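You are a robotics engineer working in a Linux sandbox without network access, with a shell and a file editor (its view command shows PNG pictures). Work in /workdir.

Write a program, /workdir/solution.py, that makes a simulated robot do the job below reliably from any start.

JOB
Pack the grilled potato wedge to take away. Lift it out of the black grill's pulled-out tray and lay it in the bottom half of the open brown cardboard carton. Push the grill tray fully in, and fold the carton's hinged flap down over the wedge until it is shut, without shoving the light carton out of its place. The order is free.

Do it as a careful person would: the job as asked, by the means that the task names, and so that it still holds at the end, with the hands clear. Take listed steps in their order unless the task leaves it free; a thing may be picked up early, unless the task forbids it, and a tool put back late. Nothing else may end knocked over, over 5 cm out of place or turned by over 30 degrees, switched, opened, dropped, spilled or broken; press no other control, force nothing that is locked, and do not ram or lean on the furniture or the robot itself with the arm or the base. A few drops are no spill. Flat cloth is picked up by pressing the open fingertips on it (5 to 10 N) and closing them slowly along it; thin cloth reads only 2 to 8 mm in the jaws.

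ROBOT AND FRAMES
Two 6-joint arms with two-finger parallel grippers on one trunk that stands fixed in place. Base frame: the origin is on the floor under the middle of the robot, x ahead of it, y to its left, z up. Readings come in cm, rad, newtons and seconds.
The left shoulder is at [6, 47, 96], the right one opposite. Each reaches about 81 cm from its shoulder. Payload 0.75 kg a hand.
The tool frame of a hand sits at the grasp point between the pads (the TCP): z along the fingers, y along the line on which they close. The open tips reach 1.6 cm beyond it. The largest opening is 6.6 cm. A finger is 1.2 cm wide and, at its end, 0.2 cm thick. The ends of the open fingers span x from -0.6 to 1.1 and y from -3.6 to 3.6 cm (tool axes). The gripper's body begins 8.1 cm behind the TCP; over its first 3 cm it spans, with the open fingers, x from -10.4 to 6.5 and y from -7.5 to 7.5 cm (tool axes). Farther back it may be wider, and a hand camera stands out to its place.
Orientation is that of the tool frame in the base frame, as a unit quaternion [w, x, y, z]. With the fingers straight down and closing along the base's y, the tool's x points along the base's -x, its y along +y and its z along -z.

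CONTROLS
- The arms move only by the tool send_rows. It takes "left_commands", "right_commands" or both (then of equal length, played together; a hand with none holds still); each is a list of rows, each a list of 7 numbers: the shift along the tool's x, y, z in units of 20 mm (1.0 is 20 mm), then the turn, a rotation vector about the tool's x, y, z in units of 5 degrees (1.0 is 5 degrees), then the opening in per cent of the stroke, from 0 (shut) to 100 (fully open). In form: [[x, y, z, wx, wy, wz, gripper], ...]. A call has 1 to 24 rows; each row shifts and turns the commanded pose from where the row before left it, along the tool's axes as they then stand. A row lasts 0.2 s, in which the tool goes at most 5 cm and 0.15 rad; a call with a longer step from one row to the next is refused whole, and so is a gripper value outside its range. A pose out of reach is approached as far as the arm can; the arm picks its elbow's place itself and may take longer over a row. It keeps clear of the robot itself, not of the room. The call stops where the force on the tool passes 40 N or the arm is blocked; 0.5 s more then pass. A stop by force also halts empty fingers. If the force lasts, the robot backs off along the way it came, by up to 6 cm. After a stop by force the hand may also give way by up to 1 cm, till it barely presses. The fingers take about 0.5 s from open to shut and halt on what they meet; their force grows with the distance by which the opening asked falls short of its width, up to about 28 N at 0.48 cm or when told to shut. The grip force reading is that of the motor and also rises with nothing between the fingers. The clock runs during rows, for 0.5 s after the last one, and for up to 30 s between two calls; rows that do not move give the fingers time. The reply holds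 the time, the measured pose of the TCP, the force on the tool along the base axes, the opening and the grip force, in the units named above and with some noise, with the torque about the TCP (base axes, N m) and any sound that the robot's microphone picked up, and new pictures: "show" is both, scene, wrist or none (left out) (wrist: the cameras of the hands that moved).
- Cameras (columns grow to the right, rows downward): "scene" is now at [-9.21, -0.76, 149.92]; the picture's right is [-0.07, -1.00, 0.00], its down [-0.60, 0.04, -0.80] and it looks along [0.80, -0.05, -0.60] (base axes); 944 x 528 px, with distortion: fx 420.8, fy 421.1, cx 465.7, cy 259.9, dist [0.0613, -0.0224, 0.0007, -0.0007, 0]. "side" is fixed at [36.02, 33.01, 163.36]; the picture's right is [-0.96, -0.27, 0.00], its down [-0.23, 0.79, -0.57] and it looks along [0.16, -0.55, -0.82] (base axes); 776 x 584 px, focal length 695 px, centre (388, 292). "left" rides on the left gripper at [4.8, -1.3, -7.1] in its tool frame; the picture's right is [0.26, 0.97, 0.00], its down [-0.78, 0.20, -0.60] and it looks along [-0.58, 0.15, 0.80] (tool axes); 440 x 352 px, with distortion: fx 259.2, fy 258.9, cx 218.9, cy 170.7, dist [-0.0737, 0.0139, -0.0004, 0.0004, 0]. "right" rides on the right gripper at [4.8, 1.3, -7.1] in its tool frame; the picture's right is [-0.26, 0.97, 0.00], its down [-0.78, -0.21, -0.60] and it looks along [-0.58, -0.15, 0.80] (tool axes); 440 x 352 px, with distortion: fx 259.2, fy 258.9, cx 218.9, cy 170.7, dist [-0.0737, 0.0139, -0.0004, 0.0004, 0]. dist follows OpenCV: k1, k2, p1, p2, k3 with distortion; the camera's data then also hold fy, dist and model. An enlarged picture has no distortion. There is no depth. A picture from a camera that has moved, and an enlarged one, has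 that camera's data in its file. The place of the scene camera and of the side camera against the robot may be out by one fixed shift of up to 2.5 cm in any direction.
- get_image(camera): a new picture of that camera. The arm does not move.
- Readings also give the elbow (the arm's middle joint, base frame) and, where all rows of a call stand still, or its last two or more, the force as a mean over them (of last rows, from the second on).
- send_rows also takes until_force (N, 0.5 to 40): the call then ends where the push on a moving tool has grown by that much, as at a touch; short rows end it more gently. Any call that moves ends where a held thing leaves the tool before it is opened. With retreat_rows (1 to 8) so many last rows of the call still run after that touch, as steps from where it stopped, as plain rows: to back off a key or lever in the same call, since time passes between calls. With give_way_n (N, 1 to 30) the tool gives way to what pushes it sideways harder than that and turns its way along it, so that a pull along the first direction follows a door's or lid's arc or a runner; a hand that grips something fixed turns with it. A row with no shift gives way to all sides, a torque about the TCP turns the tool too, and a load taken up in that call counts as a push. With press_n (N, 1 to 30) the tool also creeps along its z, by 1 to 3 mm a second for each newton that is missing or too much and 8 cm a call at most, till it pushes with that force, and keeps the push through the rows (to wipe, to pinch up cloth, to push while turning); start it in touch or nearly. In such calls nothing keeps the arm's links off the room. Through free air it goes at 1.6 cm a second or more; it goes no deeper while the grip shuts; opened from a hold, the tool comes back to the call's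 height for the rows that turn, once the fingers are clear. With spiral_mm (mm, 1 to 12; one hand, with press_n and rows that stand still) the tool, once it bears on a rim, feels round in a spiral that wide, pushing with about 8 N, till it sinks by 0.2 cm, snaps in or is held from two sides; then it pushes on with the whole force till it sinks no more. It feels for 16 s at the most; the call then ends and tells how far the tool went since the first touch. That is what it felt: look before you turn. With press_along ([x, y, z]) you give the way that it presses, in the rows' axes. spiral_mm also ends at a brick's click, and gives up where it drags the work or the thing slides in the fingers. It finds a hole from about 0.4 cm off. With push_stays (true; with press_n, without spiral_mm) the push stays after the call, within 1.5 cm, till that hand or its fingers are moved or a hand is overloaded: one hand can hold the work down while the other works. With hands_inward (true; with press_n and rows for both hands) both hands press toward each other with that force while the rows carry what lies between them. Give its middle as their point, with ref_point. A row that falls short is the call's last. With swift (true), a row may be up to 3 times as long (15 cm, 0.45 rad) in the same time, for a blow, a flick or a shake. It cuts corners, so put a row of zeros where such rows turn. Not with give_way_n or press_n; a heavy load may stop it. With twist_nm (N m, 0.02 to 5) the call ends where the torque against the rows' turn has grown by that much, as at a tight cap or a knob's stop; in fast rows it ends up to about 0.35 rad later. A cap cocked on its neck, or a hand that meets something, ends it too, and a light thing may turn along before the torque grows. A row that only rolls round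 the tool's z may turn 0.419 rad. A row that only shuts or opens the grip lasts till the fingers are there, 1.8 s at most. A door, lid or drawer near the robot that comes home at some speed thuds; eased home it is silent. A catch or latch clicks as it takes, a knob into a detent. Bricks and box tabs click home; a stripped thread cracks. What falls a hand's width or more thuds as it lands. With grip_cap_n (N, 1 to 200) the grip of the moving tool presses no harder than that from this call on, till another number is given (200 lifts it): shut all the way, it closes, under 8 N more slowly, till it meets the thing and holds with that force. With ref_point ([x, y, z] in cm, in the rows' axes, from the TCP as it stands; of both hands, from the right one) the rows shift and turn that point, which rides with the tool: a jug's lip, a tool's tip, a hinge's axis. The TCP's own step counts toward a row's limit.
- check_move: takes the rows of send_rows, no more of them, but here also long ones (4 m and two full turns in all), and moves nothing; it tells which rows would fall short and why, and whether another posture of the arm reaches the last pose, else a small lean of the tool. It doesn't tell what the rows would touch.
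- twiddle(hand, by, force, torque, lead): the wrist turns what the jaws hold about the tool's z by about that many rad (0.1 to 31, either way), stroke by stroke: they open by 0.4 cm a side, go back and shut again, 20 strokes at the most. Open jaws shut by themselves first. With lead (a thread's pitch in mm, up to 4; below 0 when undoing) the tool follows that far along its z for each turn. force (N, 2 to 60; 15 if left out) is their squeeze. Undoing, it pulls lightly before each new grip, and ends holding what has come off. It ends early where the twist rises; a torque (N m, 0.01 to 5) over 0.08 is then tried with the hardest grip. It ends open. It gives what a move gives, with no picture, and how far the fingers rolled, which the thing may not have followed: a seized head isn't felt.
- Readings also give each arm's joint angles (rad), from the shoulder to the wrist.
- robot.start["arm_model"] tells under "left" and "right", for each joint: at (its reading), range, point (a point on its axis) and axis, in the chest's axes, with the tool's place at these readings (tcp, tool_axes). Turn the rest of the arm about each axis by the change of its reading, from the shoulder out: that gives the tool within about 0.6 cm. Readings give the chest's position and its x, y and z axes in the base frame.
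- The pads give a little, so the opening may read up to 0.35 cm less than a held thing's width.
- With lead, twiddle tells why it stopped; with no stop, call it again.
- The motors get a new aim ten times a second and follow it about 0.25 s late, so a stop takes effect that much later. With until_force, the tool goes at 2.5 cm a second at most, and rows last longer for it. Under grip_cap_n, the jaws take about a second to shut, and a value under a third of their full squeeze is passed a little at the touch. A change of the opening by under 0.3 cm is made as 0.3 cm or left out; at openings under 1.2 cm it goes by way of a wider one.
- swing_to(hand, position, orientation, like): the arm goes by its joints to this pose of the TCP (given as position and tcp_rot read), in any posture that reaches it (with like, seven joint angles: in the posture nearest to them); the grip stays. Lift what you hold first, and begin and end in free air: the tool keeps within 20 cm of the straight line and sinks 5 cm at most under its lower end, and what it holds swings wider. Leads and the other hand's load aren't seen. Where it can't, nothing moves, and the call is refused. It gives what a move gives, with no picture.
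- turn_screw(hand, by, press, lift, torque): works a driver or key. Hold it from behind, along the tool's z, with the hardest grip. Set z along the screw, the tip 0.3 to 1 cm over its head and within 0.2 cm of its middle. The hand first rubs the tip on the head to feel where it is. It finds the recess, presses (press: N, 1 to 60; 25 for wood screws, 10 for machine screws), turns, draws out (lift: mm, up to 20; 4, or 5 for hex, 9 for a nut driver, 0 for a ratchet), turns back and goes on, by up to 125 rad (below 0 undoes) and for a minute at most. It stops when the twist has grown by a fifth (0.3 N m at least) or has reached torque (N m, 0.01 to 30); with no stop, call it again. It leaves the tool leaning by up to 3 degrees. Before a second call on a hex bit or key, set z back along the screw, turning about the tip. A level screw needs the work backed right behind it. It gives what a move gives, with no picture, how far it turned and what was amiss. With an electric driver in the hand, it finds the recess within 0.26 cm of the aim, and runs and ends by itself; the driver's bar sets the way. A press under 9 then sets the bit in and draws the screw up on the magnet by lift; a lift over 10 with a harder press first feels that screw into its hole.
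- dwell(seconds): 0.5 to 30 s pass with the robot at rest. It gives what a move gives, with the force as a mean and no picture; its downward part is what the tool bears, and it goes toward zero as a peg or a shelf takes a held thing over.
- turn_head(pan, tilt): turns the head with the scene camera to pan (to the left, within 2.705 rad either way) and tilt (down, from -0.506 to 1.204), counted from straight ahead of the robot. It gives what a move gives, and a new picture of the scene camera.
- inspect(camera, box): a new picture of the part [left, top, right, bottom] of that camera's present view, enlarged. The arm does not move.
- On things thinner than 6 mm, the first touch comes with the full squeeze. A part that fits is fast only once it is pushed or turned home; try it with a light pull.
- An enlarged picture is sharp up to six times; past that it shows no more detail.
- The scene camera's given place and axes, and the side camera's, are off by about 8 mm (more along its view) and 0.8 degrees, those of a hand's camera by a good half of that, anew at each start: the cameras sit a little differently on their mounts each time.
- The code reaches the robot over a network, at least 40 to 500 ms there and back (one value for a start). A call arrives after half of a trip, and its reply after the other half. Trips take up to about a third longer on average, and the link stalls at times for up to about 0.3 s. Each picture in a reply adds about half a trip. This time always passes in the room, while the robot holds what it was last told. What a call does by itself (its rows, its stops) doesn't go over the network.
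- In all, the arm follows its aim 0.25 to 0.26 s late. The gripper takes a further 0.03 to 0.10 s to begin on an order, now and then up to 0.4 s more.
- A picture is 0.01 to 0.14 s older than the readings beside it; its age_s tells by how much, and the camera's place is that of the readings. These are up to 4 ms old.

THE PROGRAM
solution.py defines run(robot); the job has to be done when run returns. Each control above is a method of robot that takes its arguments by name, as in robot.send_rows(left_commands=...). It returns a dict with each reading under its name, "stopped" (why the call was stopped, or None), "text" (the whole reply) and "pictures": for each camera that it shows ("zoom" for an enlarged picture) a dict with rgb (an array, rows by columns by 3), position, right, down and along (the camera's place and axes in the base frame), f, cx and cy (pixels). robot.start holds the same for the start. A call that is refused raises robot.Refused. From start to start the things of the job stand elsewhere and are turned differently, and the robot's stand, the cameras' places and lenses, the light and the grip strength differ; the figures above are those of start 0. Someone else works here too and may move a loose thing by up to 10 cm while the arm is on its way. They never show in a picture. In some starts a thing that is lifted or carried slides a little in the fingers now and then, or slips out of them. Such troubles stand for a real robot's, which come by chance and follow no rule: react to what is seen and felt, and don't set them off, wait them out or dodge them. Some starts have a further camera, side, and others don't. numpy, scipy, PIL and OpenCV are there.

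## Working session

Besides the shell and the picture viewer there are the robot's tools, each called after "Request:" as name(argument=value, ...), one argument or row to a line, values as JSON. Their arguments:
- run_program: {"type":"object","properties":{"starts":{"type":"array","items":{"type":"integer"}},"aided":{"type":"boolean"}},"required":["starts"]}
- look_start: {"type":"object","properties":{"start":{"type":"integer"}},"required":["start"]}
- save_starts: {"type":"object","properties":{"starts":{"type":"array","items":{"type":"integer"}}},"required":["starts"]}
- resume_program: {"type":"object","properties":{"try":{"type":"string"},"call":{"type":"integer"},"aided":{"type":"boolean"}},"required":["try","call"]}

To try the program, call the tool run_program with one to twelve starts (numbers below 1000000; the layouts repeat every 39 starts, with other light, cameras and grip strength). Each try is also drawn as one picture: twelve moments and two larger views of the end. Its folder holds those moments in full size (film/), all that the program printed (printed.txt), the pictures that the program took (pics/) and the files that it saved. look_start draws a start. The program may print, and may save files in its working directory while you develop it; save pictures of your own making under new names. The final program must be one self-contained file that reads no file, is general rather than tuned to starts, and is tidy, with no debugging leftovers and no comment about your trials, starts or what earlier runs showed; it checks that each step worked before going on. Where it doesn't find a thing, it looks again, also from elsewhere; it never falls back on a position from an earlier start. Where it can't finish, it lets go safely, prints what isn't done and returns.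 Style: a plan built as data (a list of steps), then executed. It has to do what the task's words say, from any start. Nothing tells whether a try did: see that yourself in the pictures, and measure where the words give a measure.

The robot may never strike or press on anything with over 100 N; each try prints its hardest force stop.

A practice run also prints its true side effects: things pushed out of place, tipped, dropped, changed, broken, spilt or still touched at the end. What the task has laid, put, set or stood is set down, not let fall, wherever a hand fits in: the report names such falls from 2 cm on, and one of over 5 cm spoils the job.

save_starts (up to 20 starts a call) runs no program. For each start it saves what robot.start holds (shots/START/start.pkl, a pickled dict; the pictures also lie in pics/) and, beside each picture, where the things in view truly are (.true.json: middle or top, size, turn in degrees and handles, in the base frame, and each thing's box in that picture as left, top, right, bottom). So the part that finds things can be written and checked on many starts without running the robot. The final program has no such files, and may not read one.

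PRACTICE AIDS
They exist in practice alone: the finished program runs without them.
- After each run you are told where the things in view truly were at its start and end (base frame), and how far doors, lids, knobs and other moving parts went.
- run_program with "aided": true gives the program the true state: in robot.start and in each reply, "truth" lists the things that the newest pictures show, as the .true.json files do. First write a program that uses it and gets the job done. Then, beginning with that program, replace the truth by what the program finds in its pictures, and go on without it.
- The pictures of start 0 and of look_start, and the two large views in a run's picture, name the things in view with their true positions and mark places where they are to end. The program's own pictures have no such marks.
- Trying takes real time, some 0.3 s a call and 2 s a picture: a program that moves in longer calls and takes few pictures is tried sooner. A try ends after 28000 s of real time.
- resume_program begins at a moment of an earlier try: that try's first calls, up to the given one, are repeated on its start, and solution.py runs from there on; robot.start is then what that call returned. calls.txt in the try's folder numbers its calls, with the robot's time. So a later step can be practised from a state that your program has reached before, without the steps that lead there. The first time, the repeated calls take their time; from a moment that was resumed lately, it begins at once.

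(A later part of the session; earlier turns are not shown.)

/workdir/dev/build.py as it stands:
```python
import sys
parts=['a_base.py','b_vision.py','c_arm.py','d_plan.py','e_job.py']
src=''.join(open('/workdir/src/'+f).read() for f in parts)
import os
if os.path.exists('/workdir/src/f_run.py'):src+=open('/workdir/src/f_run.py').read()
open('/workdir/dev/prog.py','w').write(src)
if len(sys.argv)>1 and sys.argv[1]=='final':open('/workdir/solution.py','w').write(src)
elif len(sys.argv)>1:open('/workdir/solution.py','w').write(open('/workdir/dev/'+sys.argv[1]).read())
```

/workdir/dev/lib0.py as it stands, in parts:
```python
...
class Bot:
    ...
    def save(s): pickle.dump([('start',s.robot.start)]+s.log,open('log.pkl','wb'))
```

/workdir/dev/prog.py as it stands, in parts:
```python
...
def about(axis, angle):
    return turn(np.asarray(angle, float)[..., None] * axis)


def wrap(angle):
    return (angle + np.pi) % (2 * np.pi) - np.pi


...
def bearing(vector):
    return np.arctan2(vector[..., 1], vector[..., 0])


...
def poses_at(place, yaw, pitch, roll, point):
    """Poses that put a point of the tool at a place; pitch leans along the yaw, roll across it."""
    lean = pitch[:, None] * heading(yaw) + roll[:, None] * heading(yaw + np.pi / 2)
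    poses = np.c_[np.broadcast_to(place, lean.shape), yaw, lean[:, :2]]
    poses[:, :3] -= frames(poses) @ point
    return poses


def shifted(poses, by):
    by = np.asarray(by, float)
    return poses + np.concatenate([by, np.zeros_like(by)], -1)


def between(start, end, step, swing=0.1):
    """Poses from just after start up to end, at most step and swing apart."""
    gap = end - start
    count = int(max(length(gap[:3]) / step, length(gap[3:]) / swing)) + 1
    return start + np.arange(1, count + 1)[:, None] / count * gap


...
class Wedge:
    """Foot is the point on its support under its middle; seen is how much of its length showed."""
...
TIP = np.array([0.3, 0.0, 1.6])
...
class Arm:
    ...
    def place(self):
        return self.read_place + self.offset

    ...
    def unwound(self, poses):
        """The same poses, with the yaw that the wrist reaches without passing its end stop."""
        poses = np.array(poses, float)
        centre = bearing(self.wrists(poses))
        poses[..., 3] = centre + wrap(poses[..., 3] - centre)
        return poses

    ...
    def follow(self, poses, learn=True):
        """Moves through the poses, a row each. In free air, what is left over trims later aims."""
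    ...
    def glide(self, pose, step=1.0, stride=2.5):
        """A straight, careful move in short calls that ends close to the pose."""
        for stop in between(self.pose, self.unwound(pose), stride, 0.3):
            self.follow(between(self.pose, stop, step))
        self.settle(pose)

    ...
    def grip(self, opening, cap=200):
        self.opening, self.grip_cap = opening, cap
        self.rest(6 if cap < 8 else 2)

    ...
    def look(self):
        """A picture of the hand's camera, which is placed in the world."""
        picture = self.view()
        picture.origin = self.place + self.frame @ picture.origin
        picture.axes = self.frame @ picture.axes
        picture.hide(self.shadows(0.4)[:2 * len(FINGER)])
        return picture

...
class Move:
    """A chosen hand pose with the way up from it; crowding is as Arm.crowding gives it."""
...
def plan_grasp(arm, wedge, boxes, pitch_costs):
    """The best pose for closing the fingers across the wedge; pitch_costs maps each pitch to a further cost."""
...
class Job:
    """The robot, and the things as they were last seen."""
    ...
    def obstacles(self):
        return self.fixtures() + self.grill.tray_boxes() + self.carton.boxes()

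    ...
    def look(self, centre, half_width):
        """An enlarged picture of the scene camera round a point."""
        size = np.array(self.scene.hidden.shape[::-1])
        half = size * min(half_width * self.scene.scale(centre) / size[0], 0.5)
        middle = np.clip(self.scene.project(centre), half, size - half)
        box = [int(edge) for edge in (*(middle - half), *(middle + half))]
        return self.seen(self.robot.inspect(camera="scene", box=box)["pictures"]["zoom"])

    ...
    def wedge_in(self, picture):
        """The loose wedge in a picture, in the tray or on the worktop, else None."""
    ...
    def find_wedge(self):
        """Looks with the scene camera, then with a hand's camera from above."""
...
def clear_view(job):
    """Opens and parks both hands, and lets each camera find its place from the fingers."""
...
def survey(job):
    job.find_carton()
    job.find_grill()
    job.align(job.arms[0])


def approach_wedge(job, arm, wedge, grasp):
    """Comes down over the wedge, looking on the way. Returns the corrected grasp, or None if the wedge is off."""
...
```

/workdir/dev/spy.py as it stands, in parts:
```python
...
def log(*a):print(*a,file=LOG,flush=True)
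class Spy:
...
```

```bash
cd /workdir; cat src/b_vision.py
```

```text
# ------------------------------------------------------------------------------------------ vision

TAN = 0.24


class Picture:
    """A picture without distortion or colour cast, with its camera."""

    def __init__(self, data):
        rgb = data["rgb"]
        self.focal = data["f"]
        self.centre = np.array([data["cx"], data["cy"]]) - 0.5
        self.origin = np.array(data["position"], float)
        self.axes = np.array([data["right"], data["down"], data["along"]], float).T
        if data.get("dist") is not None:
            ideal = np.array([[self.focal, 0, self.centre[0]], [0, self.focal, self.centre[1]], [0, 0, 1]])
            lens = ideal.copy()
            lens[1, 1] = data["fy"]
            rgb = cv2.undistort(rgb, lens, np.array(data["dist"], float), None, ideal)
        self.rgb = rgb
        samples = rgb[::3, ::3].reshape(-1, 3).astype(np.float32)
        samples = samples[(samples.max(1) < 245) & (samples.min(1) > 25)]
        cast = np.log(samples / samples[:, 1:2])
        grey = cast[np.abs(cast[:, 0] - cast[:, 2]) < 0.3]
        gain = np.exp(-np.median(grey, axis=0)) if len(grey) else np.ones(3, np.float32)
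        image = cv2.GaussianBlur(rgb * gain, (0, 0), 0.7)
        self.light = image[..., :2].mean(2)
        self.yellow = self.light - image[..., 2]
        self.tan = self.yellow / (self.light + 20)
        self.hidden = np.zeros(rgb.shape[:2], bool)

    def project(self, points):
        local = (points - self.origin) @ self.axes
        return self.centre + self.focal * local[..., :2] / np.maximum(local[..., 2:], 0.5)

    def cast(self, pixels, height):
        """Where the rays through these pixels meet a level plane."""
        flat = (np.asarray(pixels, float) - self.centre) / self.focal
        rays = np.concatenate([flat, np.ones_like(flat[..., :1])], -1) @ self.axes.T
        return self.origin + rays * (height - self.origin[2]) / np.minimum(rays[..., 2:], -1e-3)

    def scale(self, point):
        """Pixels to a cm at this point."""
        return self.focal / ((point - self.origin) @ self.axes[:, 2])

    def cover(self, hulls):
        mask = np.zeros(self.hidden.shape, np.uint8)
        for hull in hulls:
            cv2.fillConvexPoly(mask, cv2.convexHull(self.project(hull).round().astype(np.int32)), 1)
        return mask > 0

    def hide(self, hulls):
        """Marks the dark pixels that parts of the robot may account for."""
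        dull = cv2.dilate(np.uint8((self.tan < 0.12) & (self.light < 100)), np.ones((7, 7), np.uint8))
        self.hidden |= self.cover(hulls) & (dull > 0)


def sample(image, pixels, outside=np.nan):
    return map_coordinates(image, [pixels[..., 1], pixels[..., 0]], order=1, cval=outside)


def climb(score, start, reaches, count):
    """Maximises a score of many candidates at once on ever finer grids round the best so far."""
    best = np.array(start, float)
    for stage, reach in enumerate(reaches):
        grid = best + choices(*[np.linspace(-r, r, count if r else 1) for r in reach]).T
        values = score(grid, stage)
        best = grid[values.argmax()]
    return best, values.max()


def finger_offset(picture, half_opening):
    """How far a hand camera sits from its stated place, from the outline of the open fingers.

    The picture's camera is given in the tool frame. Returns the offset and a quality from 0 to 1.
    """
    outline = np.array([[-1.47, 0.38, -2.5], [-0.3, 0, 1.6], [0.9, 0, 1.6], [0.9, 0.2, 1.6], [1.56, 1.65, -1.5]])
    edges = [(side, (outline[[i, i + 1]] + half_opening * Y) * [1, side, 1], count)
             for side in (1, -1) for i, count in ((0, 20), (1, 8), (3, 16))]
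    shade = np.log(picture.light + 15)
    blurred = [cv2.GaussianBlur(shade, (0, 0), blur) for blur in (3, 3, 1, 1)]

    def contrast(offsets, stage):
        steps = []
        for side, ends, count in edges:
            start, end = np.moveaxis(picture.project(ends - offsets[:, None]), 1, 0)
            pixels = start[:, None] + np.linspace(0.05, 0.95, count)[:, None] * (end - start)[:, None]
            outward = side * (end - start)[:, None, ::-1] * [1, -1] / length(end - start)[:, None, None]
            reach = outward * (3 if stage < 2 else 1.2)
            steps.append(sample(blurred[stage], pixels + reach) - sample(blurred[stage], pixels - reach))
        return np.tanh(np.nan_to_num(np.concatenate(steps, 1)) / 0.3).mean(1)

    return climb(contrast, np.zeros(3), [[reach] * 3 for reach in (1.5, 0.4, 0.2, 0.06)], 11)


def silhouette(pixel_sets, spacing=4):
    """Points on the outer outline of overlapping convex shapes: two corners, a share and a normal each."""
    orders = [cv2.convexHull(np.float32(pixels), returnPoints=False)[:, 0] for pixels in pixel_sets]
    rings = [np.float32(pixels[order]) for pixels, order in zip(pixel_sets, orders)]
    found, first = [], 0
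    for pixels, order, ring in zip(pixel_sets, orders, rings):
        for i, j in zip(order, np.roll(order, -1)):
            edge = pixels[j] - pixels[i]
            count = min(round(length(edge) / spacing), 150)
            normal = edge[::-1] * [1, -1] / max(length(edge), 1e-9)
            normal *= np.sign(normal @ (pixels[i] - pixels.mean(0)))
            for share in (np.arange(count) + 0.5) / max(count, 1):
                point = tuple(map(float, pixels[i] + share * edge))
                if all(cv2.pointPolygonTest(other, point, True) < -2 for other in rings if other is not ring):
                    found.append((first + i, first + j, share, *normal))
        first += len(pixels)
    found = np.array(found).reshape(-1, 5)
    return found[:, 0].astype(int), found[:, 1].astype(int), found[:, 2:3], found[:, 3:]


def tan_edges(picture, pixels, normals, reach):
    """The edge of something tan that lies nearest along each normal, and a weight for it."""
    steps = np.arange(-reach - 3, reach + 3.01, 0.5)
    lines = pixels[:, None] + steps[:, None] * normals[:, None]
    tan, yellow, steps = sample(picture.tan, lines), sample(picture.yellow, lines), steps[6:-6]
    drop = np.nan_to_num(yellow[:, 4:-8] - yellow[:, 8:-4])
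    inside, outside = np.nan_to_num(tan[:, :-12]), np.nan_to_num(tan[:, 12:], nan=9)
    visible = sample(np.float32(picture.hidden), lines[:, 6:-6], 1) < 0.5
    merit = drop * ((inside > TAN) & (outside < inside + 0.03) & visible)
    merit *= np.clip((inside - outside) / 0.12, 0.05, 1) * np.exp(-0.7 * (steps / reach) ** 2)
    rows, best = np.arange(len(pixels)), merit.argmax(1)
    near = np.clip(best[:, None] + np.arange(-3, 4), 0, len(steps) - 1)
    peak = np.maximum(drop[rows[:, None], near] - 0.5 * drop[rows, best][:, None], 0) + 1e-9
    shift = (peak * steps[near]).sum(1) / peak.sum(1)
    strength = merit[rows, best]
    return pixels + shift[:, None] * normals, np.clip(strength / 15, 0, 1) * (strength > 3)


@dataclass(frozen=True)
class CartonFit:
    """The carton as a picture shows it; twist is the error in the camera's turn."""
    carton: Carton
    twist: np.ndarray
    matched: float
    overlap: float

    @property
    def good(self):
        return self.matched > 0.4 and self.overlap > 0.8

    @property
    def merit(self):
        return self.matched + 2 * self.overlap


def twisted_hulls(carton, twist, pivot):
    return [pivot + (hull - pivot) @ turn(twist) for hull in carton.hulls()]


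def fit_carton(picture, prior, start, spread, pivot):
    """Aligns the carton's outline with the picture.

    Start and spread hold eight numbers: the change in place, yaw and flap, and the camera's twist.
    """
    def corners(change):
        return [picture.project(hull) for hull in twisted_hulls(prior.adjusted(change), change[5:], pivot)]

    change, spread = np.array(start, float), np.array(spread, float)
    weights = np.zeros(1)
    for reach in (18, 12, 7, 4, 2.5, 2):
        i, j, share, normals = silhouette(corners(change))
        if len(share) < 20:
            break

        def outline(change):
            pixels = np.concatenate(corners(change))
            return pixels[i] * (1 - share) + pixels[j] * share

        edges, weights = tan_edges(picture, outline(change), normals, reach)
        change = least_squares(
            lambda change: np.r_[((outline(change) - edges) * normals).sum(1) * weights, 1.5 * change / spread],
            change, loss="soft_l1", f_scale=max(0.5, reach / 6), x_scale=spread, max_nfev=8).x
    carton = prior.adjusted(change)
    model = picture.cover(twisted_hulls(carton, change[5:], pivot))
    size = int(3 * picture.scale(carton.base)) | 1
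    around = cv2.dilate(np.uint8(model), np.ones((size, size), np.uint8)) > 0
    tan, visible = picture.tan > TAN, around & ~picture.hidden
    overlap = (model & tan & visible).sum() / max(((model | tan) & visible).sum(), 1)
    return CartonFit(carton, change[5:], np.mean(weights > 0.3), overlap)


def slide_to_match(picture, hull_sets, shrink=4):
    """For each shape: how well it covers the tan pixels at its best place, and the shift to there."""
    evidence = np.float32(np.where(picture.tan > TAN, 1, np.where(picture.hidden, 0, -1)))
    evidence = cv2.resize(evidence, None, fx=1 / shrink, fy=1 / shrink, interpolation=cv2.INTER_AREA)
    border = max(evidence.shape) // 3
    evidence = np.pad(evidence, border, constant_values=-0.1)
    results = []
    for hulls in hull_sets:
        shape = cv2.resize(np.float32(picture.cover(hulls)), None, fx=1 / shrink, fy=1 / shrink,
                           interpolation=cv2.INTER_AREA)
        _, merit, _, corner = cv2.minMaxLoc(cv2.matchTemplate(evidence, shape, cv2.TM_CCORR))
        results.append((merit, (np.array(corner) - border) * shrink))
    return results


def search_carton(picture, base, flaps, height_spread):
    """The best fit of a carton that is turned any way and stands near base."""
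    guesses = [Carton(base, yaw, flap) for yaw in np.radians(np.arange(0, 360, 10)) for flap in flaps]
    matches = slide_to_match(picture, [guess.hulls() for guess in guesses])
    fits, tried = [], []
    for k in np.argsort([-merit for merit, _ in matches]):
        guess = guesses[k]
        if any(abs(wrap(guess.yaw - other.yaw)) < 0.3 and abs(guess.flap - other.flap) < 0.3 for other in tried):
            continue
        tried.append(guess)
        middle = guess.middle
        moved = picture.cast(picture.project(middle) + matches[k][1], middle[2]) - middle
        spread = [3, 3, height_spread, 0.3, 0.3, 1e-4, 1e-4, 1e-4]
        fits.append(fit_carton(picture, replace(guess, base=base + moved), np.zeros(8), spread, picture.origin))
        if len(fits) == 4:
            break
    return max(fits, key=lambda fit: fit.merit)


def sight_carton(picture, carton, tcp, place_spread):
    """Fits a known carton in a hand's picture, to learn the error in the hand's place and turn."""
    spins = [picture.axes[:, 2] * angle for angle in np.linspace(-0.2, 0.2, 7)]
    matches = slide_to_match(picture, [twisted_hulls(carton, spin, tcp) for spin in spins], shrink=2)
    fits = []
    for k in np.argsort([-merit for merit, _ in matches])[:2]:
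        shift = matches[k][1] / picture.scale(carton.middle)
        start = np.r_[picture.axes[:, :2] @ shift, 0, 0, spins[k]]
        fits.append(fit_carton(picture, carton, start, [place_spread] * 3 + [1e-4, 1e-4] + [0.08] * 3, tcp))
    return max(fits, key=lambda fit: fit.merit)


def tan_patches(picture, mask):
    """The pixels of each connected patch of a mask, the largest first."""
    count, labels, stats, _ = cv2.connectedComponentsWithStats(np.uint8(mask))
    order = 1 + np.argsort(-stats[1:count, cv2.CC_STAT_AREA])
    return [np.argwhere(labels == k)[:, ::-1] for k in order[:12] if stats[k, cv2.CC_STAT_AREA] >= 15]


def grill_probes(reach):
    """Points on the grill in pairs, the first of which looks lighter, with a weight for each pair."""
    wide, deep, top = Grill.HALF_WIDTH, Grill.DEPTH, Grill.HEIGHT
    pairs = []
    for left in np.linspace(-0.9, 0.9, 14) * wide:
        pairs.append(([deep + reach, left, top], [deep - reach, left, top], 0.5))
        pairs += [([0.1, left, top], [0.1 + side * 2 * reach, left, top], 0.7) for side in (1, -1)]
    for inward in np.linspace(0.05, 0.95, 10) * deep:
        pairs.append(([inward, -wide - reach, top], [inward, -wide + reach, top], 1))
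    for side, shift, beside in itertools.product((1, -1), (-0.7, 0.7), (Z * (0.8 + reach), Y * (0.6 + reach))):
        runner = np.array(Grill.RUNNER) * [1, side, 1] + shift * Y
        pairs.append((runner, runner + beside * [1, np.sign(shift), 1], 2))
    lighter, darker, weights = (np.array(column, float) for column in zip(*pairs))
    return lighter, darker, weights / weights.sum()


def locate_grill(picture, table, near=None):
    """The grill as a dark slab with two light runner ends, and a quality from 0 to 1."""
    shade = np.log(picture.light + 10)

    def placed(points, options):
        feet = np.c_[options[:, :2], np.full(len(options), table)]
        return picture.project(feet[:, None] + points @ about(Z, -options[:, 2]))

    if near is None:
        options = choices(np.arange(30, 80, 1.5), np.arange(-60, 60, 1.5), np.arange(-0.45, 0.46, 0.075)).T
        lighter, darker, _ = grill_probes(1.5)
        edge = (lighter[:, 0] > Grill.DEPTH) | (lighter[:, 1] < -Grill.HALF_WIDTH)
        slab = choices(np.linspace(2, Grill.DEPTH - 2, 4), np.linspace(-17, 17, 6), [Grill.HEIGHT]).T
        soft = cv2.GaussianBlur(shade, (0, 0), 2)
        merit = np.concatenate([
            np.minimum(sample(soft, placed(lighter[edge], part), 0) - sample(soft, placed(darker[edge], part), 9),
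                       0.7).mean(1) - 3 * sample(soft, placed(slab, part), 9).std(1)
            for part in np.array_split(options, 16)])
        start = options[merit.argmax()]
    else:
        start = np.r_[near.front[:2], near.yaw]
    scale = picture.scale(np.r_[start[:2], table])
    stages = [(grill_probes(reach), cv2.GaussianBlur(shade, (0, 0), reach * scale / 2)) for reach in (1, 0.5, 0.3)]

    def contrast(options, stage):
        (lighter, darker, weights), image = stages[stage]
        step = sample(image, placed(lighter, options)) - sample(image, placed(darker, options))
        return np.tanh(np.nan_to_num(step) / 0.3) @ weights

    (x, y, yaw), quality = climb(contrast, start, [(3, 3, 0.12), (0.9, 0.9, 0.035), (0.4, 0.4, 0.015)], 11)
    return Grill(np.array([x, y, table]), yaw), quality


def tray_travel(picture, grill):
    """How far the tray is out, from the glints on its front rim, and how clearly they stand out."""
    travels = np.arange(-2.5, 21, 0.1)
    travel, left = choices(travels, np.linspace(-15, 15, 61))
    points = grill.front + np.c_[-travel - Grill.TRAY_LIP, left, 0 * left + Grill.TRAY_RIM] @ grill.axes.T
    pixels = picture.project(points)
    strip = sample(np.log(picture.light + 10), pixels).reshape(len(travels), -1)
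    clear = sample(np.float32(picture.hidden | (picture.tan > TAN)), pixels, 1).reshape(strip.shape) < 0.5
    ripple = np.nan_to_num(np.abs(strip[2:] - strip[:-2])) * clear[1:-1]
    profile = np.convolve(ripple.sum(1) / np.maximum(clear[1:-1].sum(1), 20), np.hanning(31) / 15, "same")
    return travels[1 + profile.argmax()], profile.max()


def measure_wedge(picture, pixels, support):
    """The wedge that these pixels show if it lies on this support, else None."""
    points = picture.cast(pixels, support + Wedge.HALF_HEIGHT)[:, :2]
    _, directions = np.linalg.eigh(np.cov(points.T))
    low, high = np.percentile(points @ directions, [0.5, 99.5], axis=0)
    width, span = high - low
    if not (3 < span < 9 and 0.9 < width < 3.8 and span > 1.4 * width):
        return None
    middle = directions @ [points.mean(0) @ directions[:, 0], (low[1] + high[1]) / 2]
    return Wedge(np.r_[middle, support], bearing(directions[:, 1]), span)
```

```bash
cd /workdir; for s in 2 13; do echo == $s; grep -a '#' runs/009_start$s/log.txt | tail -7 | cut -c1-180; done; ls runs/003*; cat runs/003_start5/printed.txt | cut -c1-200 | head -60; ls runs/009_start5 runs/009_start5/film runs/009_start5/pics
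```

```text
== 2
  #35 47.6 r n1 [ 41.93 -36.58  84.22] F [4. 1. 7.] w 4.81 0.1  
  #36 48.5 r n1 [ 41.92 -36.53  83.95] F [4. 0. 5.] w 4.81 0.1  
  #37 49.3 r n1 [ 41.95 -36.52  83.7 ] F [ 4. -0.  6.] w 4.81 0.1  
  #38 50.2 r n1 [ 42.03 -36.53  83.6 ] F [ 2. -1. 13.] w 4.83 1.1    tray.now=16.97
  #39 51.0 r n1 [ 42.12 -36.55  83.61] F [ 6.  1. 19.] w 4.83 1.0   wedge.centre=[42.1, -36.8, 82.7]  tray.now=16.86
  #40 55.5 r n6 [ 42.34 -36.95  83.62] F [-1. -5. 14.] w 1.65 5.0   wedge.centre=[42.4, -37.3, 82.7]  tray.now=15.23
  #41 57.4 r n2 [ 42.42 -36.81  85.37] F [1. 0. 2.] w 0.0 18.9 stopped in row 2 (right hand): the held thing left the tool; the commanded pose is now the measured one ['stopped in 
== 13
  #33 48.2 r n1 [ 34.63 -41.91  84.12] F [ 2. -1.  8.] w 4.8 0.1  
  #34 49.1 r n1 [ 34.65 -41.92  83.86] F [ 1. -1.  8.] w 4.8 0.0  
  #35 50.1 r n1 [ 34.66 -41.89  83.66] F [ 1. -1.  9.] w 4.78 0.0  
  #36 51.3 r n1 [ 34.74 -41.89  83.61] F [-4. -1. 14.] w 4.78 0.1   wedge.centre=[34.6, -42.0, 82.7]  tray.now=16.91
  #37 52.2 r n1 [ 34.74 -41.89  83.61] F [-2. -2. 15.] w 4.78 0.1  
  #38 57.0 r n6 [ 34.76 -41.61  83.61] F [-3.  1. 16.] w 1.62 7.3   wedge.centre=[34.8, -41.7, 82.7]  tray.now=16.27
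  #39 58.8 r n2 [ 34.83 -41.47  85.22] F [-4.  1. -2.] w 0.0 6.2 stopped in row 2 (right hand): the held thing left the tool; the commanded pose is now the measured one ['stopped i
calls.txt
film
film.png
log.pkl
pics
printed.txt
solution.py
above right 2.0 at [ 43.5  -38.81  97.24] err [0.2  0.29 0.54] [ 0.23 -0.23 -0.23] F [2.5, 1.6, 6.4] w 6.6 0.1 None 
above right 3.2 at [ 43.65 -38.81  89.11] err [0.35 0.29 0.41] [ 0.34 -0.46 -0.23] F [3.7, 0.8, 6.7] w 4.6 0.1 None 
down3 right 4.4 at [ 43.54 -38.89  86.21] err [0.24 0.21 0.51] [ 0.34 -0.46 -0.11] F [3.5, 1.8, 5.9] w 4.6 0.0 None 
down2 right 5.2 at [ 43.47 -38.89  85.15] err [0.17 0.21 0.45] [ 0.34 -0.46 -0.11] F [3.5, 0.8, 6.3] w 4.6 0.0 None 
down1.5 right 6.0 at [ 43.52 -38.87  84.64] err [0.22 0.23 0.44] [ 0.34 -0.57 -0.11] F [3.0, 2.0, 6.7] w 4.6 0.0 None 
down1.0 right 6.8 at [ 43.56 -38.89  84.13] err [0.26 0.21 0.43] [ 0.34 -0.46 -0.11] F [3.0, 0.9, 5.6] w 4.6 0.0 None 
down0.6 right 7.6 at [ 43.55 -38.88  83.79] err [0.25 0.22 0.49] [ 0.34 -0.57 -0.11] F [3.3, 2.5, 5.7] w 4.6 0.1 None 
down0.2 right 8.4 at [ 43.63 -38.92  83.68] err [0.33 0.18 0.78] [ 0.46 -0.92 -0.23] F [3.7, 1.4, 11.1] w 4.6 0.0 None 
down-0.2 right 9.2 at [ 43.88 -38.9   83.67] err [0.58 0.2  1.17] [ 0.57 -1.49 -0.23] F [5.8, 1.1, 18.1] w 4.6 0.5 None 
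up right 10.2 at [ 43.51 -38.91  83.64] err [ 0.21  0.19 -0.06] [ 0.46 -0.46 -0.11] F [0.8, 1.4, 1.1] w 4.58 0.1 None 
grip right 13.4 at [ 43.28 -39.04  83.67] err [-0.02  0.06 -0.03] [ 0.23  0.23 -0.23] F [2.9, 0.0, 4.4] w 1.58 6.9 None 
lift right 14.5 at [ 42.87 -39.13  86.53] err [-0.43 -0.03 -1.17] [-0.11  1.49 -0.23] F [-1.7, 0.5, -9.0] w 1.52 3.8 None 
{'name': 'potato wedge', 'centre': [42.8, -39.0, 85.5], 'size': [6.8, 1.7, 1.5], 'yaw': -2.0, 'tilt': 6, 'foot_top_z': [84.7, 86.4]}
lift right 15.4 at [ 42.81 -39.12  89.41] err [-0.49 -0.02 -1.29] [ 0.    1.6  -0.11] F [-1.8, 0.8, -9.3] w 1.52 4.3 None 
over right 18.2 at [33.86 -8.72 90.7 ] err [-0.04 -0.22  0.  ] [-0.06 -0.1   0.34] F [-10.7, -14.6, -2.8] w 1.5 3.9 None 
{'name': 'potato wedge', 'centre': [33.3, -7.8, 89.6], 'size': [6.8, 1.7, 1.5], 'yaw': -68.0, 'tilt': 11, 'foot_top_z': [88.6, 90.6]}
lower right 20.2 at [34.08 -8.38 84.72] err [0.18 0.12 0.52] [ 0.26 -0.44  0.24] F [1.3, 4.8, 5.3] w 1.47 3.7 None 
{'name': 'potato wedge', 'centre': [33.6, -7.5, 83.6], 'size': [6.8, 1.7, 1.5], 'yaw': -68.0, 'tilt': 11, 'foot_top_z': [82.6, 84.7]}
lower right 21.4 at [34.13 -8.37 83.2 ] err [0.23 0.13 0.5 ] [ 0.26 -0.44  0.08] F [2.2, 4.1, 5.7] w 1.47 4.0 None 
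{'name': 'potato wedge', 'centre': [33.6, -7.5, 82.1], 'size': [6.8, 1.7, 1.5], 'yaw': -68.0, 'tilt': 11, 'foot_top_z': [81.1, 83.2]}
lower right 22.2 at [34.09 -8.43 82.69] err [0.19 0.07 0.49] [ 0.26 -0.44  0.08] F [2.6, 4.0, 5.9] w 1.47 3.4 None 
{'name': 'potato wedge', 'centre': [33.6, -7.5, 81.6], 'size': [6.8, 1.7, 1.5], 'yaw': -68.0, 'tilt': 11, 'foot_top_z': [80.5, 82.6]}
open right 23.8 at [34.05 -8.42 82.61] err [0.15 0.08 0.41] [ 0.32 -0.35  0.08] F [3.4, 7.3, 0.9] w 3.28 0.0 None 
{'name': 'potato wedge', 'centre': [33.6, -7.5, 81.1], 'size': [6.8, 1.7, 1.5], 'yaw': -68.0, 'tilt': 0, 'foot_top_z': [80.4, 81.9]}
out right 25.8 at [ 33.87  -8.43 100.46] err [-0.03  0.07 -1.74] [-1.5   0.84  0.18] F [-0.4, -1.5, -8.3] w 3.28 0.0 None 
{'name': 'potato wedge', 'centre': [33.6, -7.5, 81.1], 'size': [6.8, 1.7, 1.5], 'yaw': -68.0, 'tilt': 0, 'foot_top_z': [80.4, 81.9]} {'name': 'burger box', 'top': [33.9, -6.5, 80.2], 'size': [10.8, 10
x right 29.5 at [ 34.02  -6.6  103.99] err [ 0.12 -0.1  -0.01] [-0.15 -0.29 -0.55] F [-13.8, -21.2, -11.1] w 0.0 8.6 None 
behind right 32.5 at [ 27.09   8.18 103.96] err [ 0.2  -0.08 -0.04] [-0.34 -0.44 -0.69] F [-3.2, -8.7, -1.0] w 0.0 8.6 None 
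behind right 33.8 at [26.91  8.04 90.19] err [ 0.02 -0.22 -1.96] [-2.26  0.42 -0.01] F [9.3, 27.3, 1.9] w 0.0 9.5 None 
th110 right 35.3 at [27.93  5.84 91.14] err [-0.   -0.11 -1.93] [-2.3   0.35 -0.28] F [9.8, 26.2, 0.5] w 0.0 8.7 None 
     lid 111.1 {'name': 'burger box', 'top': [35.0, -7.9, 80.2], 'size': [10.8, 10.8], 'yaw': 26.0}
th100 right 36.5 at [28.58  4.66 92.49] err [ 0.04  0.07 -1.76] [-1.95  0.25 -0.17] F [9.3, 23.4, 0.5] w 0.0 8.6 None 
     lid 105.4 {'name': 'burger box', 'top': [35.1, -7.9, 80.2], 'size': [10.8, 10.8], 'yaw': 26.0}
th90 right 37.7 at [29.26  3.17 93.29] err [ 0.03  0.11 -1.86] [-2.08  0.47 -0.16] F [10.0, 23.8, 1.8] w 0.0 8.4 None 
     lid 97.6 {'name': 'burger box', 'top': [35.1, -8.0, 80.2], 'size': [10.8, 10.8], 'yaw': 27.0}
th80 right 39.0 at [30.03  1.49 93.92] err [ 0.06  0.07 -1.82] [-2.08  0.48 -0.25] F [10.2, 22.0, 1.9] w 0.0 8.6 None 
     lid 88.6 {'name': 'burger box', 'top': [35.1, -8.0, 80.2], 'size': [10.8, 10.8], 'yaw': 27.0}
th70 right 40.2 at [30.82 -0.25 94.33] err [ 0.08  0.04 -1.68] [-2.01  0.58 -0.3 ] F [10.6, 20.8, 2.5] w 0.0 8.4 None 
     lid 80.0 {'name': 'burger box', 'top': [35.1, -8.0, 80.2], 'size': [10.8, 10.8], 'yaw': 27.0}
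th60 right 41.5 at [31.58 -1.89 94.45] err [ 0.06  0.13 -1.51] [-1.85  0.61 -0.28] F [10.3, 18.7, 2.4] w 0.0 8.8 None 
     lid 71.8 {'name': 'burger box', 'top': [35.1, -8.0, 80.2], 'size': [10.8, 10.8], 'yaw': 27.0}
th50 right 42.7 at [32.34 -3.59 94.25] err [ 0.06  0.13 -1.32] [-1.8   0.69 -0.11] F [9.5, 18.5, 2.0] w 0.0 8.4 None 
     lid 59.9 {'name': 'burger box', 'top': [35.1, -8.0, 80.2], 'size': [10.8, 10.8], 'yaw': 27.0}
th40 right 43.9 at [33.11 -5.26 93.54] err [ 0.11  0.06 -1.33] [-1.8   0.69 -0.11] F [10.3, 17.2, 1.4] w 0.0 9.0 None 
     lid 46.6 {'name': 'burger box', 'top': [35.1, -8.0, 80.2], 'size': [10.8, 10.8], 'yaw': 27.0}
th30 right 45.4 at [33.74 -6.88 92.11] err [-0.03  0.14 -1.33] [-1.65  0.73 -0.1 ] F [10.5, 16.6, -0.3] w 0.0 8.8 None 
     lid 30.7 {'name': 'burger box', 'top': [35.1, -8.0, 80.2], 'size': [10.8, 10.8], 'yaw': 27.0}
th20 right 46.6 at [34.39 -8.21 90.94] err [ 0.07  0.03 -1.2 ] [-1.57  0.84 -0.24] F [10.7, 15.8, -0.3] w 0.0 8.7 None 
     lid 17.7 {'name': 'burger box', 'top': [35.1, -8.0, 80.2], 'size': [10.8, 10.8], 'yaw': 27.0}
th10 right 47.8 at [34.83 -9.32 89.55] err [ 0.07 -0.08 -1.07] [-1.38  0.7  -0.15] F [10.6, 14.2, -0.8] w 0.0 8.1 None 
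     lid 6.1 {'name': 'burger box', 'top': [35.1, -8.0, 80.2], 'size': [10.8, 10.8], 'yaw': 27.0}
th5 right 48.8 at [34.98 -9.68 88.99] err [ 0.03 -0.04 -0.81] [-1.25  0.48 -0.16] F [8.9, 12.0, 0.0] w 0.0 9.0 None 
     lid 1.9 {'name': 'burger box', 'top': [35.1, -8.0, 80.2], 'size': [10.8, 10.8], 'yaw': 27.0}
th0 right 49.9 at [35.12 -9.78 88.69] err [ 0.02  0.2  -0.26] [-0.55  0.29 -0.04] F [7.5, 11.7, 4.7] w 0.0 9.0 None 
     lid -0.0 {'name': 'burger box', 'top': [35.1, -8.0, 80.2], 'size': [10.8, 10.8], 'yaw': 27.0}
th-3 right 50.8 at [35.17 -9.75 88.68] err [-0.    0.4   0.26] [-0.06 -0.02 -0.11] F [4.7, 10.6, 9.3] w 0.0 8.6 None 
     lid -0.0 {'name': 'burger box', 'top': [35.2, -8.0, 80.2], 'size': [10.8, 10.8], 'yaw': 27.0}
th-6 right 51.6 at [35.23 -9.74 88.66] err [-0.01  0.55  0.78] [ 0.51 -0.41 -0.02] F [3.1, 8.6, 13.1] w 0.0 8.2 None 
     lid -0.0 {'name': 'burger box', 'top': [35.2, -8.0, 80.2], 'size': [10.8, 10.8], 'yaw': 27.0}
off right 53.0 at [ 35.29 -10.38  96.3 ] err [ 0.05 -0.09 -1.58] [-1.64  1.15 -0.21] F [-0.7, -1.9, -7.5] w 0.0 8.9 None 
runs/009_start5:
calls.txt
film
film.png
log.txt
pics
printed.txt
solution.py

runs/009_start5/film:
00_0s.png
01_6s.png
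02_10s.png
03_13s.png
04_19s.png
05_24s.png
06_24s.png
07_31s.png
08_37s.png
09_42s.png
10_49s.png
11_51s.png

runs/009_start5/pics:
000_left.json
000_left.png
000_right.json
000_right.png
000_scene.json
000_scene.png
000_side.json
000_side.png
003_right.json
003_right.png
007_left.json
007_left.png
008_scene.json
008_scene.png
009_zoom.json
009_zoom.png
010_scene.json
010_scene.png
011_zoom.json
011_zoom.png
018_zoom.json
018_zoom.png
019_right.json
019_right.png
020_right.json
020_right.png
022_zoom.json
022_zoom.png
027_right.json
027_right.png
032_right.json
032_right.png
036_right.json
036_right.png
```

```bash
cd /workdir; cat dev/mont.py; python3 - <<'E'
from PIL import Image
ims=[Image.open(f'runs/009_start{s}/pics/{n}') for s,n in ((5,'036_right.png'),(5,'032_right.png'))]
import glob
for s in (3,2):
    ims.append(Image.open(sorted(glob.glob(f'runs/009_start{s}/pics/*right.png'))[-1]))
W=Image.new('RGB',(880*2,704*2))
for i,m in enumerate(ims):W.paste(m.resize((880,704),Image.LANCZOS),(i%2*880,i//2*704))
W.resize((1320,1056)).save('/tmp/m.png')
E
```

```text
import sys
from PIL import Image, ImageDraw
def mont(files,out,cols,w,labels=None):
    ims=[Image.open(f).convert('RGB') if isinstance(f,str) else f for f in files]
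    h=int(w*ims[0].height/ims[0].width)
    rows=(len(ims)+cols-1)//cols
    M=Image.new('RGB',(cols*w,rows*h))
    for i,im in enumerate(ims):
        im=im.resize((w,h),Image.LANCZOS)
        ImageDraw.Draw(im).text((3,3),labels[i] if labels else str(files[i])[-40:],fill=(255,255,0))
        M.paste(im,((i%cols)*w,(i//cols)*h))
    M.save(out)
if __name__=='__main__':
    mont(sys.argv[4:],sys.argv[1],int(sys.argv[2]),int(sys.argv[3]))
```

View /tmp/m.png

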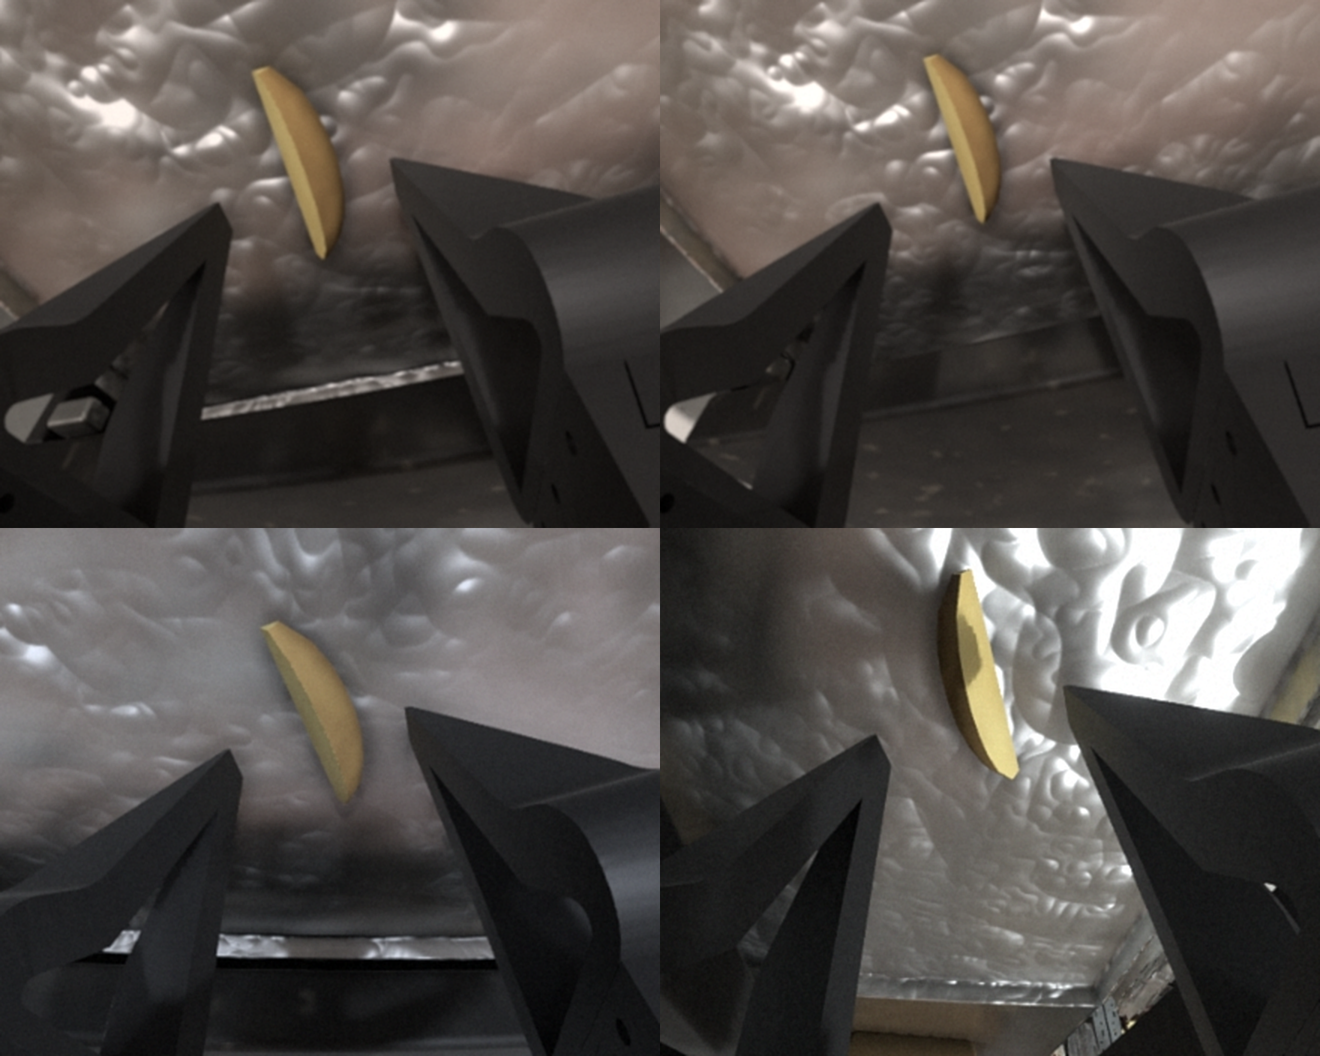

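```bash
cd /workdir; python3 - <<'E'
import re
p='src/b_vision.py';s=open(p).read()
s=s.replace('''    middle = directions @ [points.mean(0) @ directions[:, 0], (low[1] + high[1]) / 2]
    return Wedge(np.r_[middle, support], bearing(directions[:, 1]), span)''','''    middle = directions @ [points.mean(0) @ directions[:, 0], (low[1] + high[1]) / 2]
    yaw = bearing(directions[:, 1])
    along, across = ((points - middle) @ about(Z, yaw)[:2, :2]).T
    return Wedge(np.r_[middle, support], wrap(yaw + np.pi * (np.polyfit(along, across, 2)[0] > 0)), span)''')
open(p,'w').write(s)
E
cat > dev/x2.py <<'E'
import sys;sys.path.insert(0,'/workdir/dev')
from spy import *
from prog import *
def quiet(f,*a):
    try:f(*a);return True
    except Setback as e:return False
def touch(arm,above):
    start=arm.place;reached=[0]
    for k in range(1,16):
        arm.follow(shifted(above,-Z*k*.2)[None],learn=False);reached.append(start[2]-arm.place[2])
        if k>1 and k*.2-reached[-1]>0.1 and reached[-1]-reached[-2]<0.08:break
    return reached[-1],k*.2-reached[-1]
def run(robot):
    job=prog.Job(Spy(robot));arm=job.arms[0]
    try:
        prog.clear_view(job);prog.survey(job)
        for roll,cap in((0.2,5),(0.0,5),(0.35,5),(-0.2,5),(0.1,5),(0.2,3),(0.2,8)):
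            w=job.wedge_in(arm.look()) or job.find_wedge()
            grasp,pitch,shift=prog.plan_grasp(arm,w,job.obstacles(),{0.0:0})
            yaw=w.yaw if np.cos(w.yaw-grasp.pose[3])>0 else w.yaw+np.pi
            sg=np.cos(yaw-w.yaw)
            # roll>0: fingers point to the apex side, skin-side finger is lower
            pose=arm.unwound(poses_at(w.foot+Z*1.3*abs(np.sin(roll)),np.array([yaw]),np.zeros(1),np.array([-sg*roll]),TIP))[0]
            g=prog.approach_wedge(job,arm,w,Move(pose,Z,2.8,0,0))
            if g is None:print('no');continue
            above=shifted(g.pose,1.0*Z);arm.glide(above)
            r,over=touch(arm,above)
            arm.follow(shifted(above,-Z*r)[None],learn=False)
            z0=arm.place[2];quiet(arm.grip,0,cap);out=[(arm.place[2]-z0,arm.width)]
            floor=arm.pose
            try:
                arm.glide(shifted(floor,1.5*Z));P=arm.pose;out.append((arm.read_place[2]-TRUTH['potato wedge']['centre'][2],arm.width))
                for k in range(3):
                    for d in(-2*X,2*Y,-2*Y,0*X):arm.follow(between(arm.pose,shifted(P,d),2))
                    out.append((arm.read_place[2]-TRUTH['potato wedge']['centre'][2],arm.width))
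                tilt=TRUTH['potato wedge'].get('tilt')
                arm.glide(shifted(floor,0.2*Z))
            except Setback as e:out.append('LOST');tilt=None
            print(roll,cap,'r%.2f o%.2f'%(r,over),' '.join(f'{o[0]:.2f}/{o[1]}' if o!='LOST' else o for o in out),tilt,'yaw',round(np.degrees(w.yaw)),TRUTH['potato wedge']['yaw'])
            arm.grip(4.0);arm.glide(shifted(floor,8*Z))
    except Exception:log(traceback.format_exc());print('failed',traceback.format_exc()[-300:])
E
python3 dev/build.py x2.py
```

```text
(no output)
```

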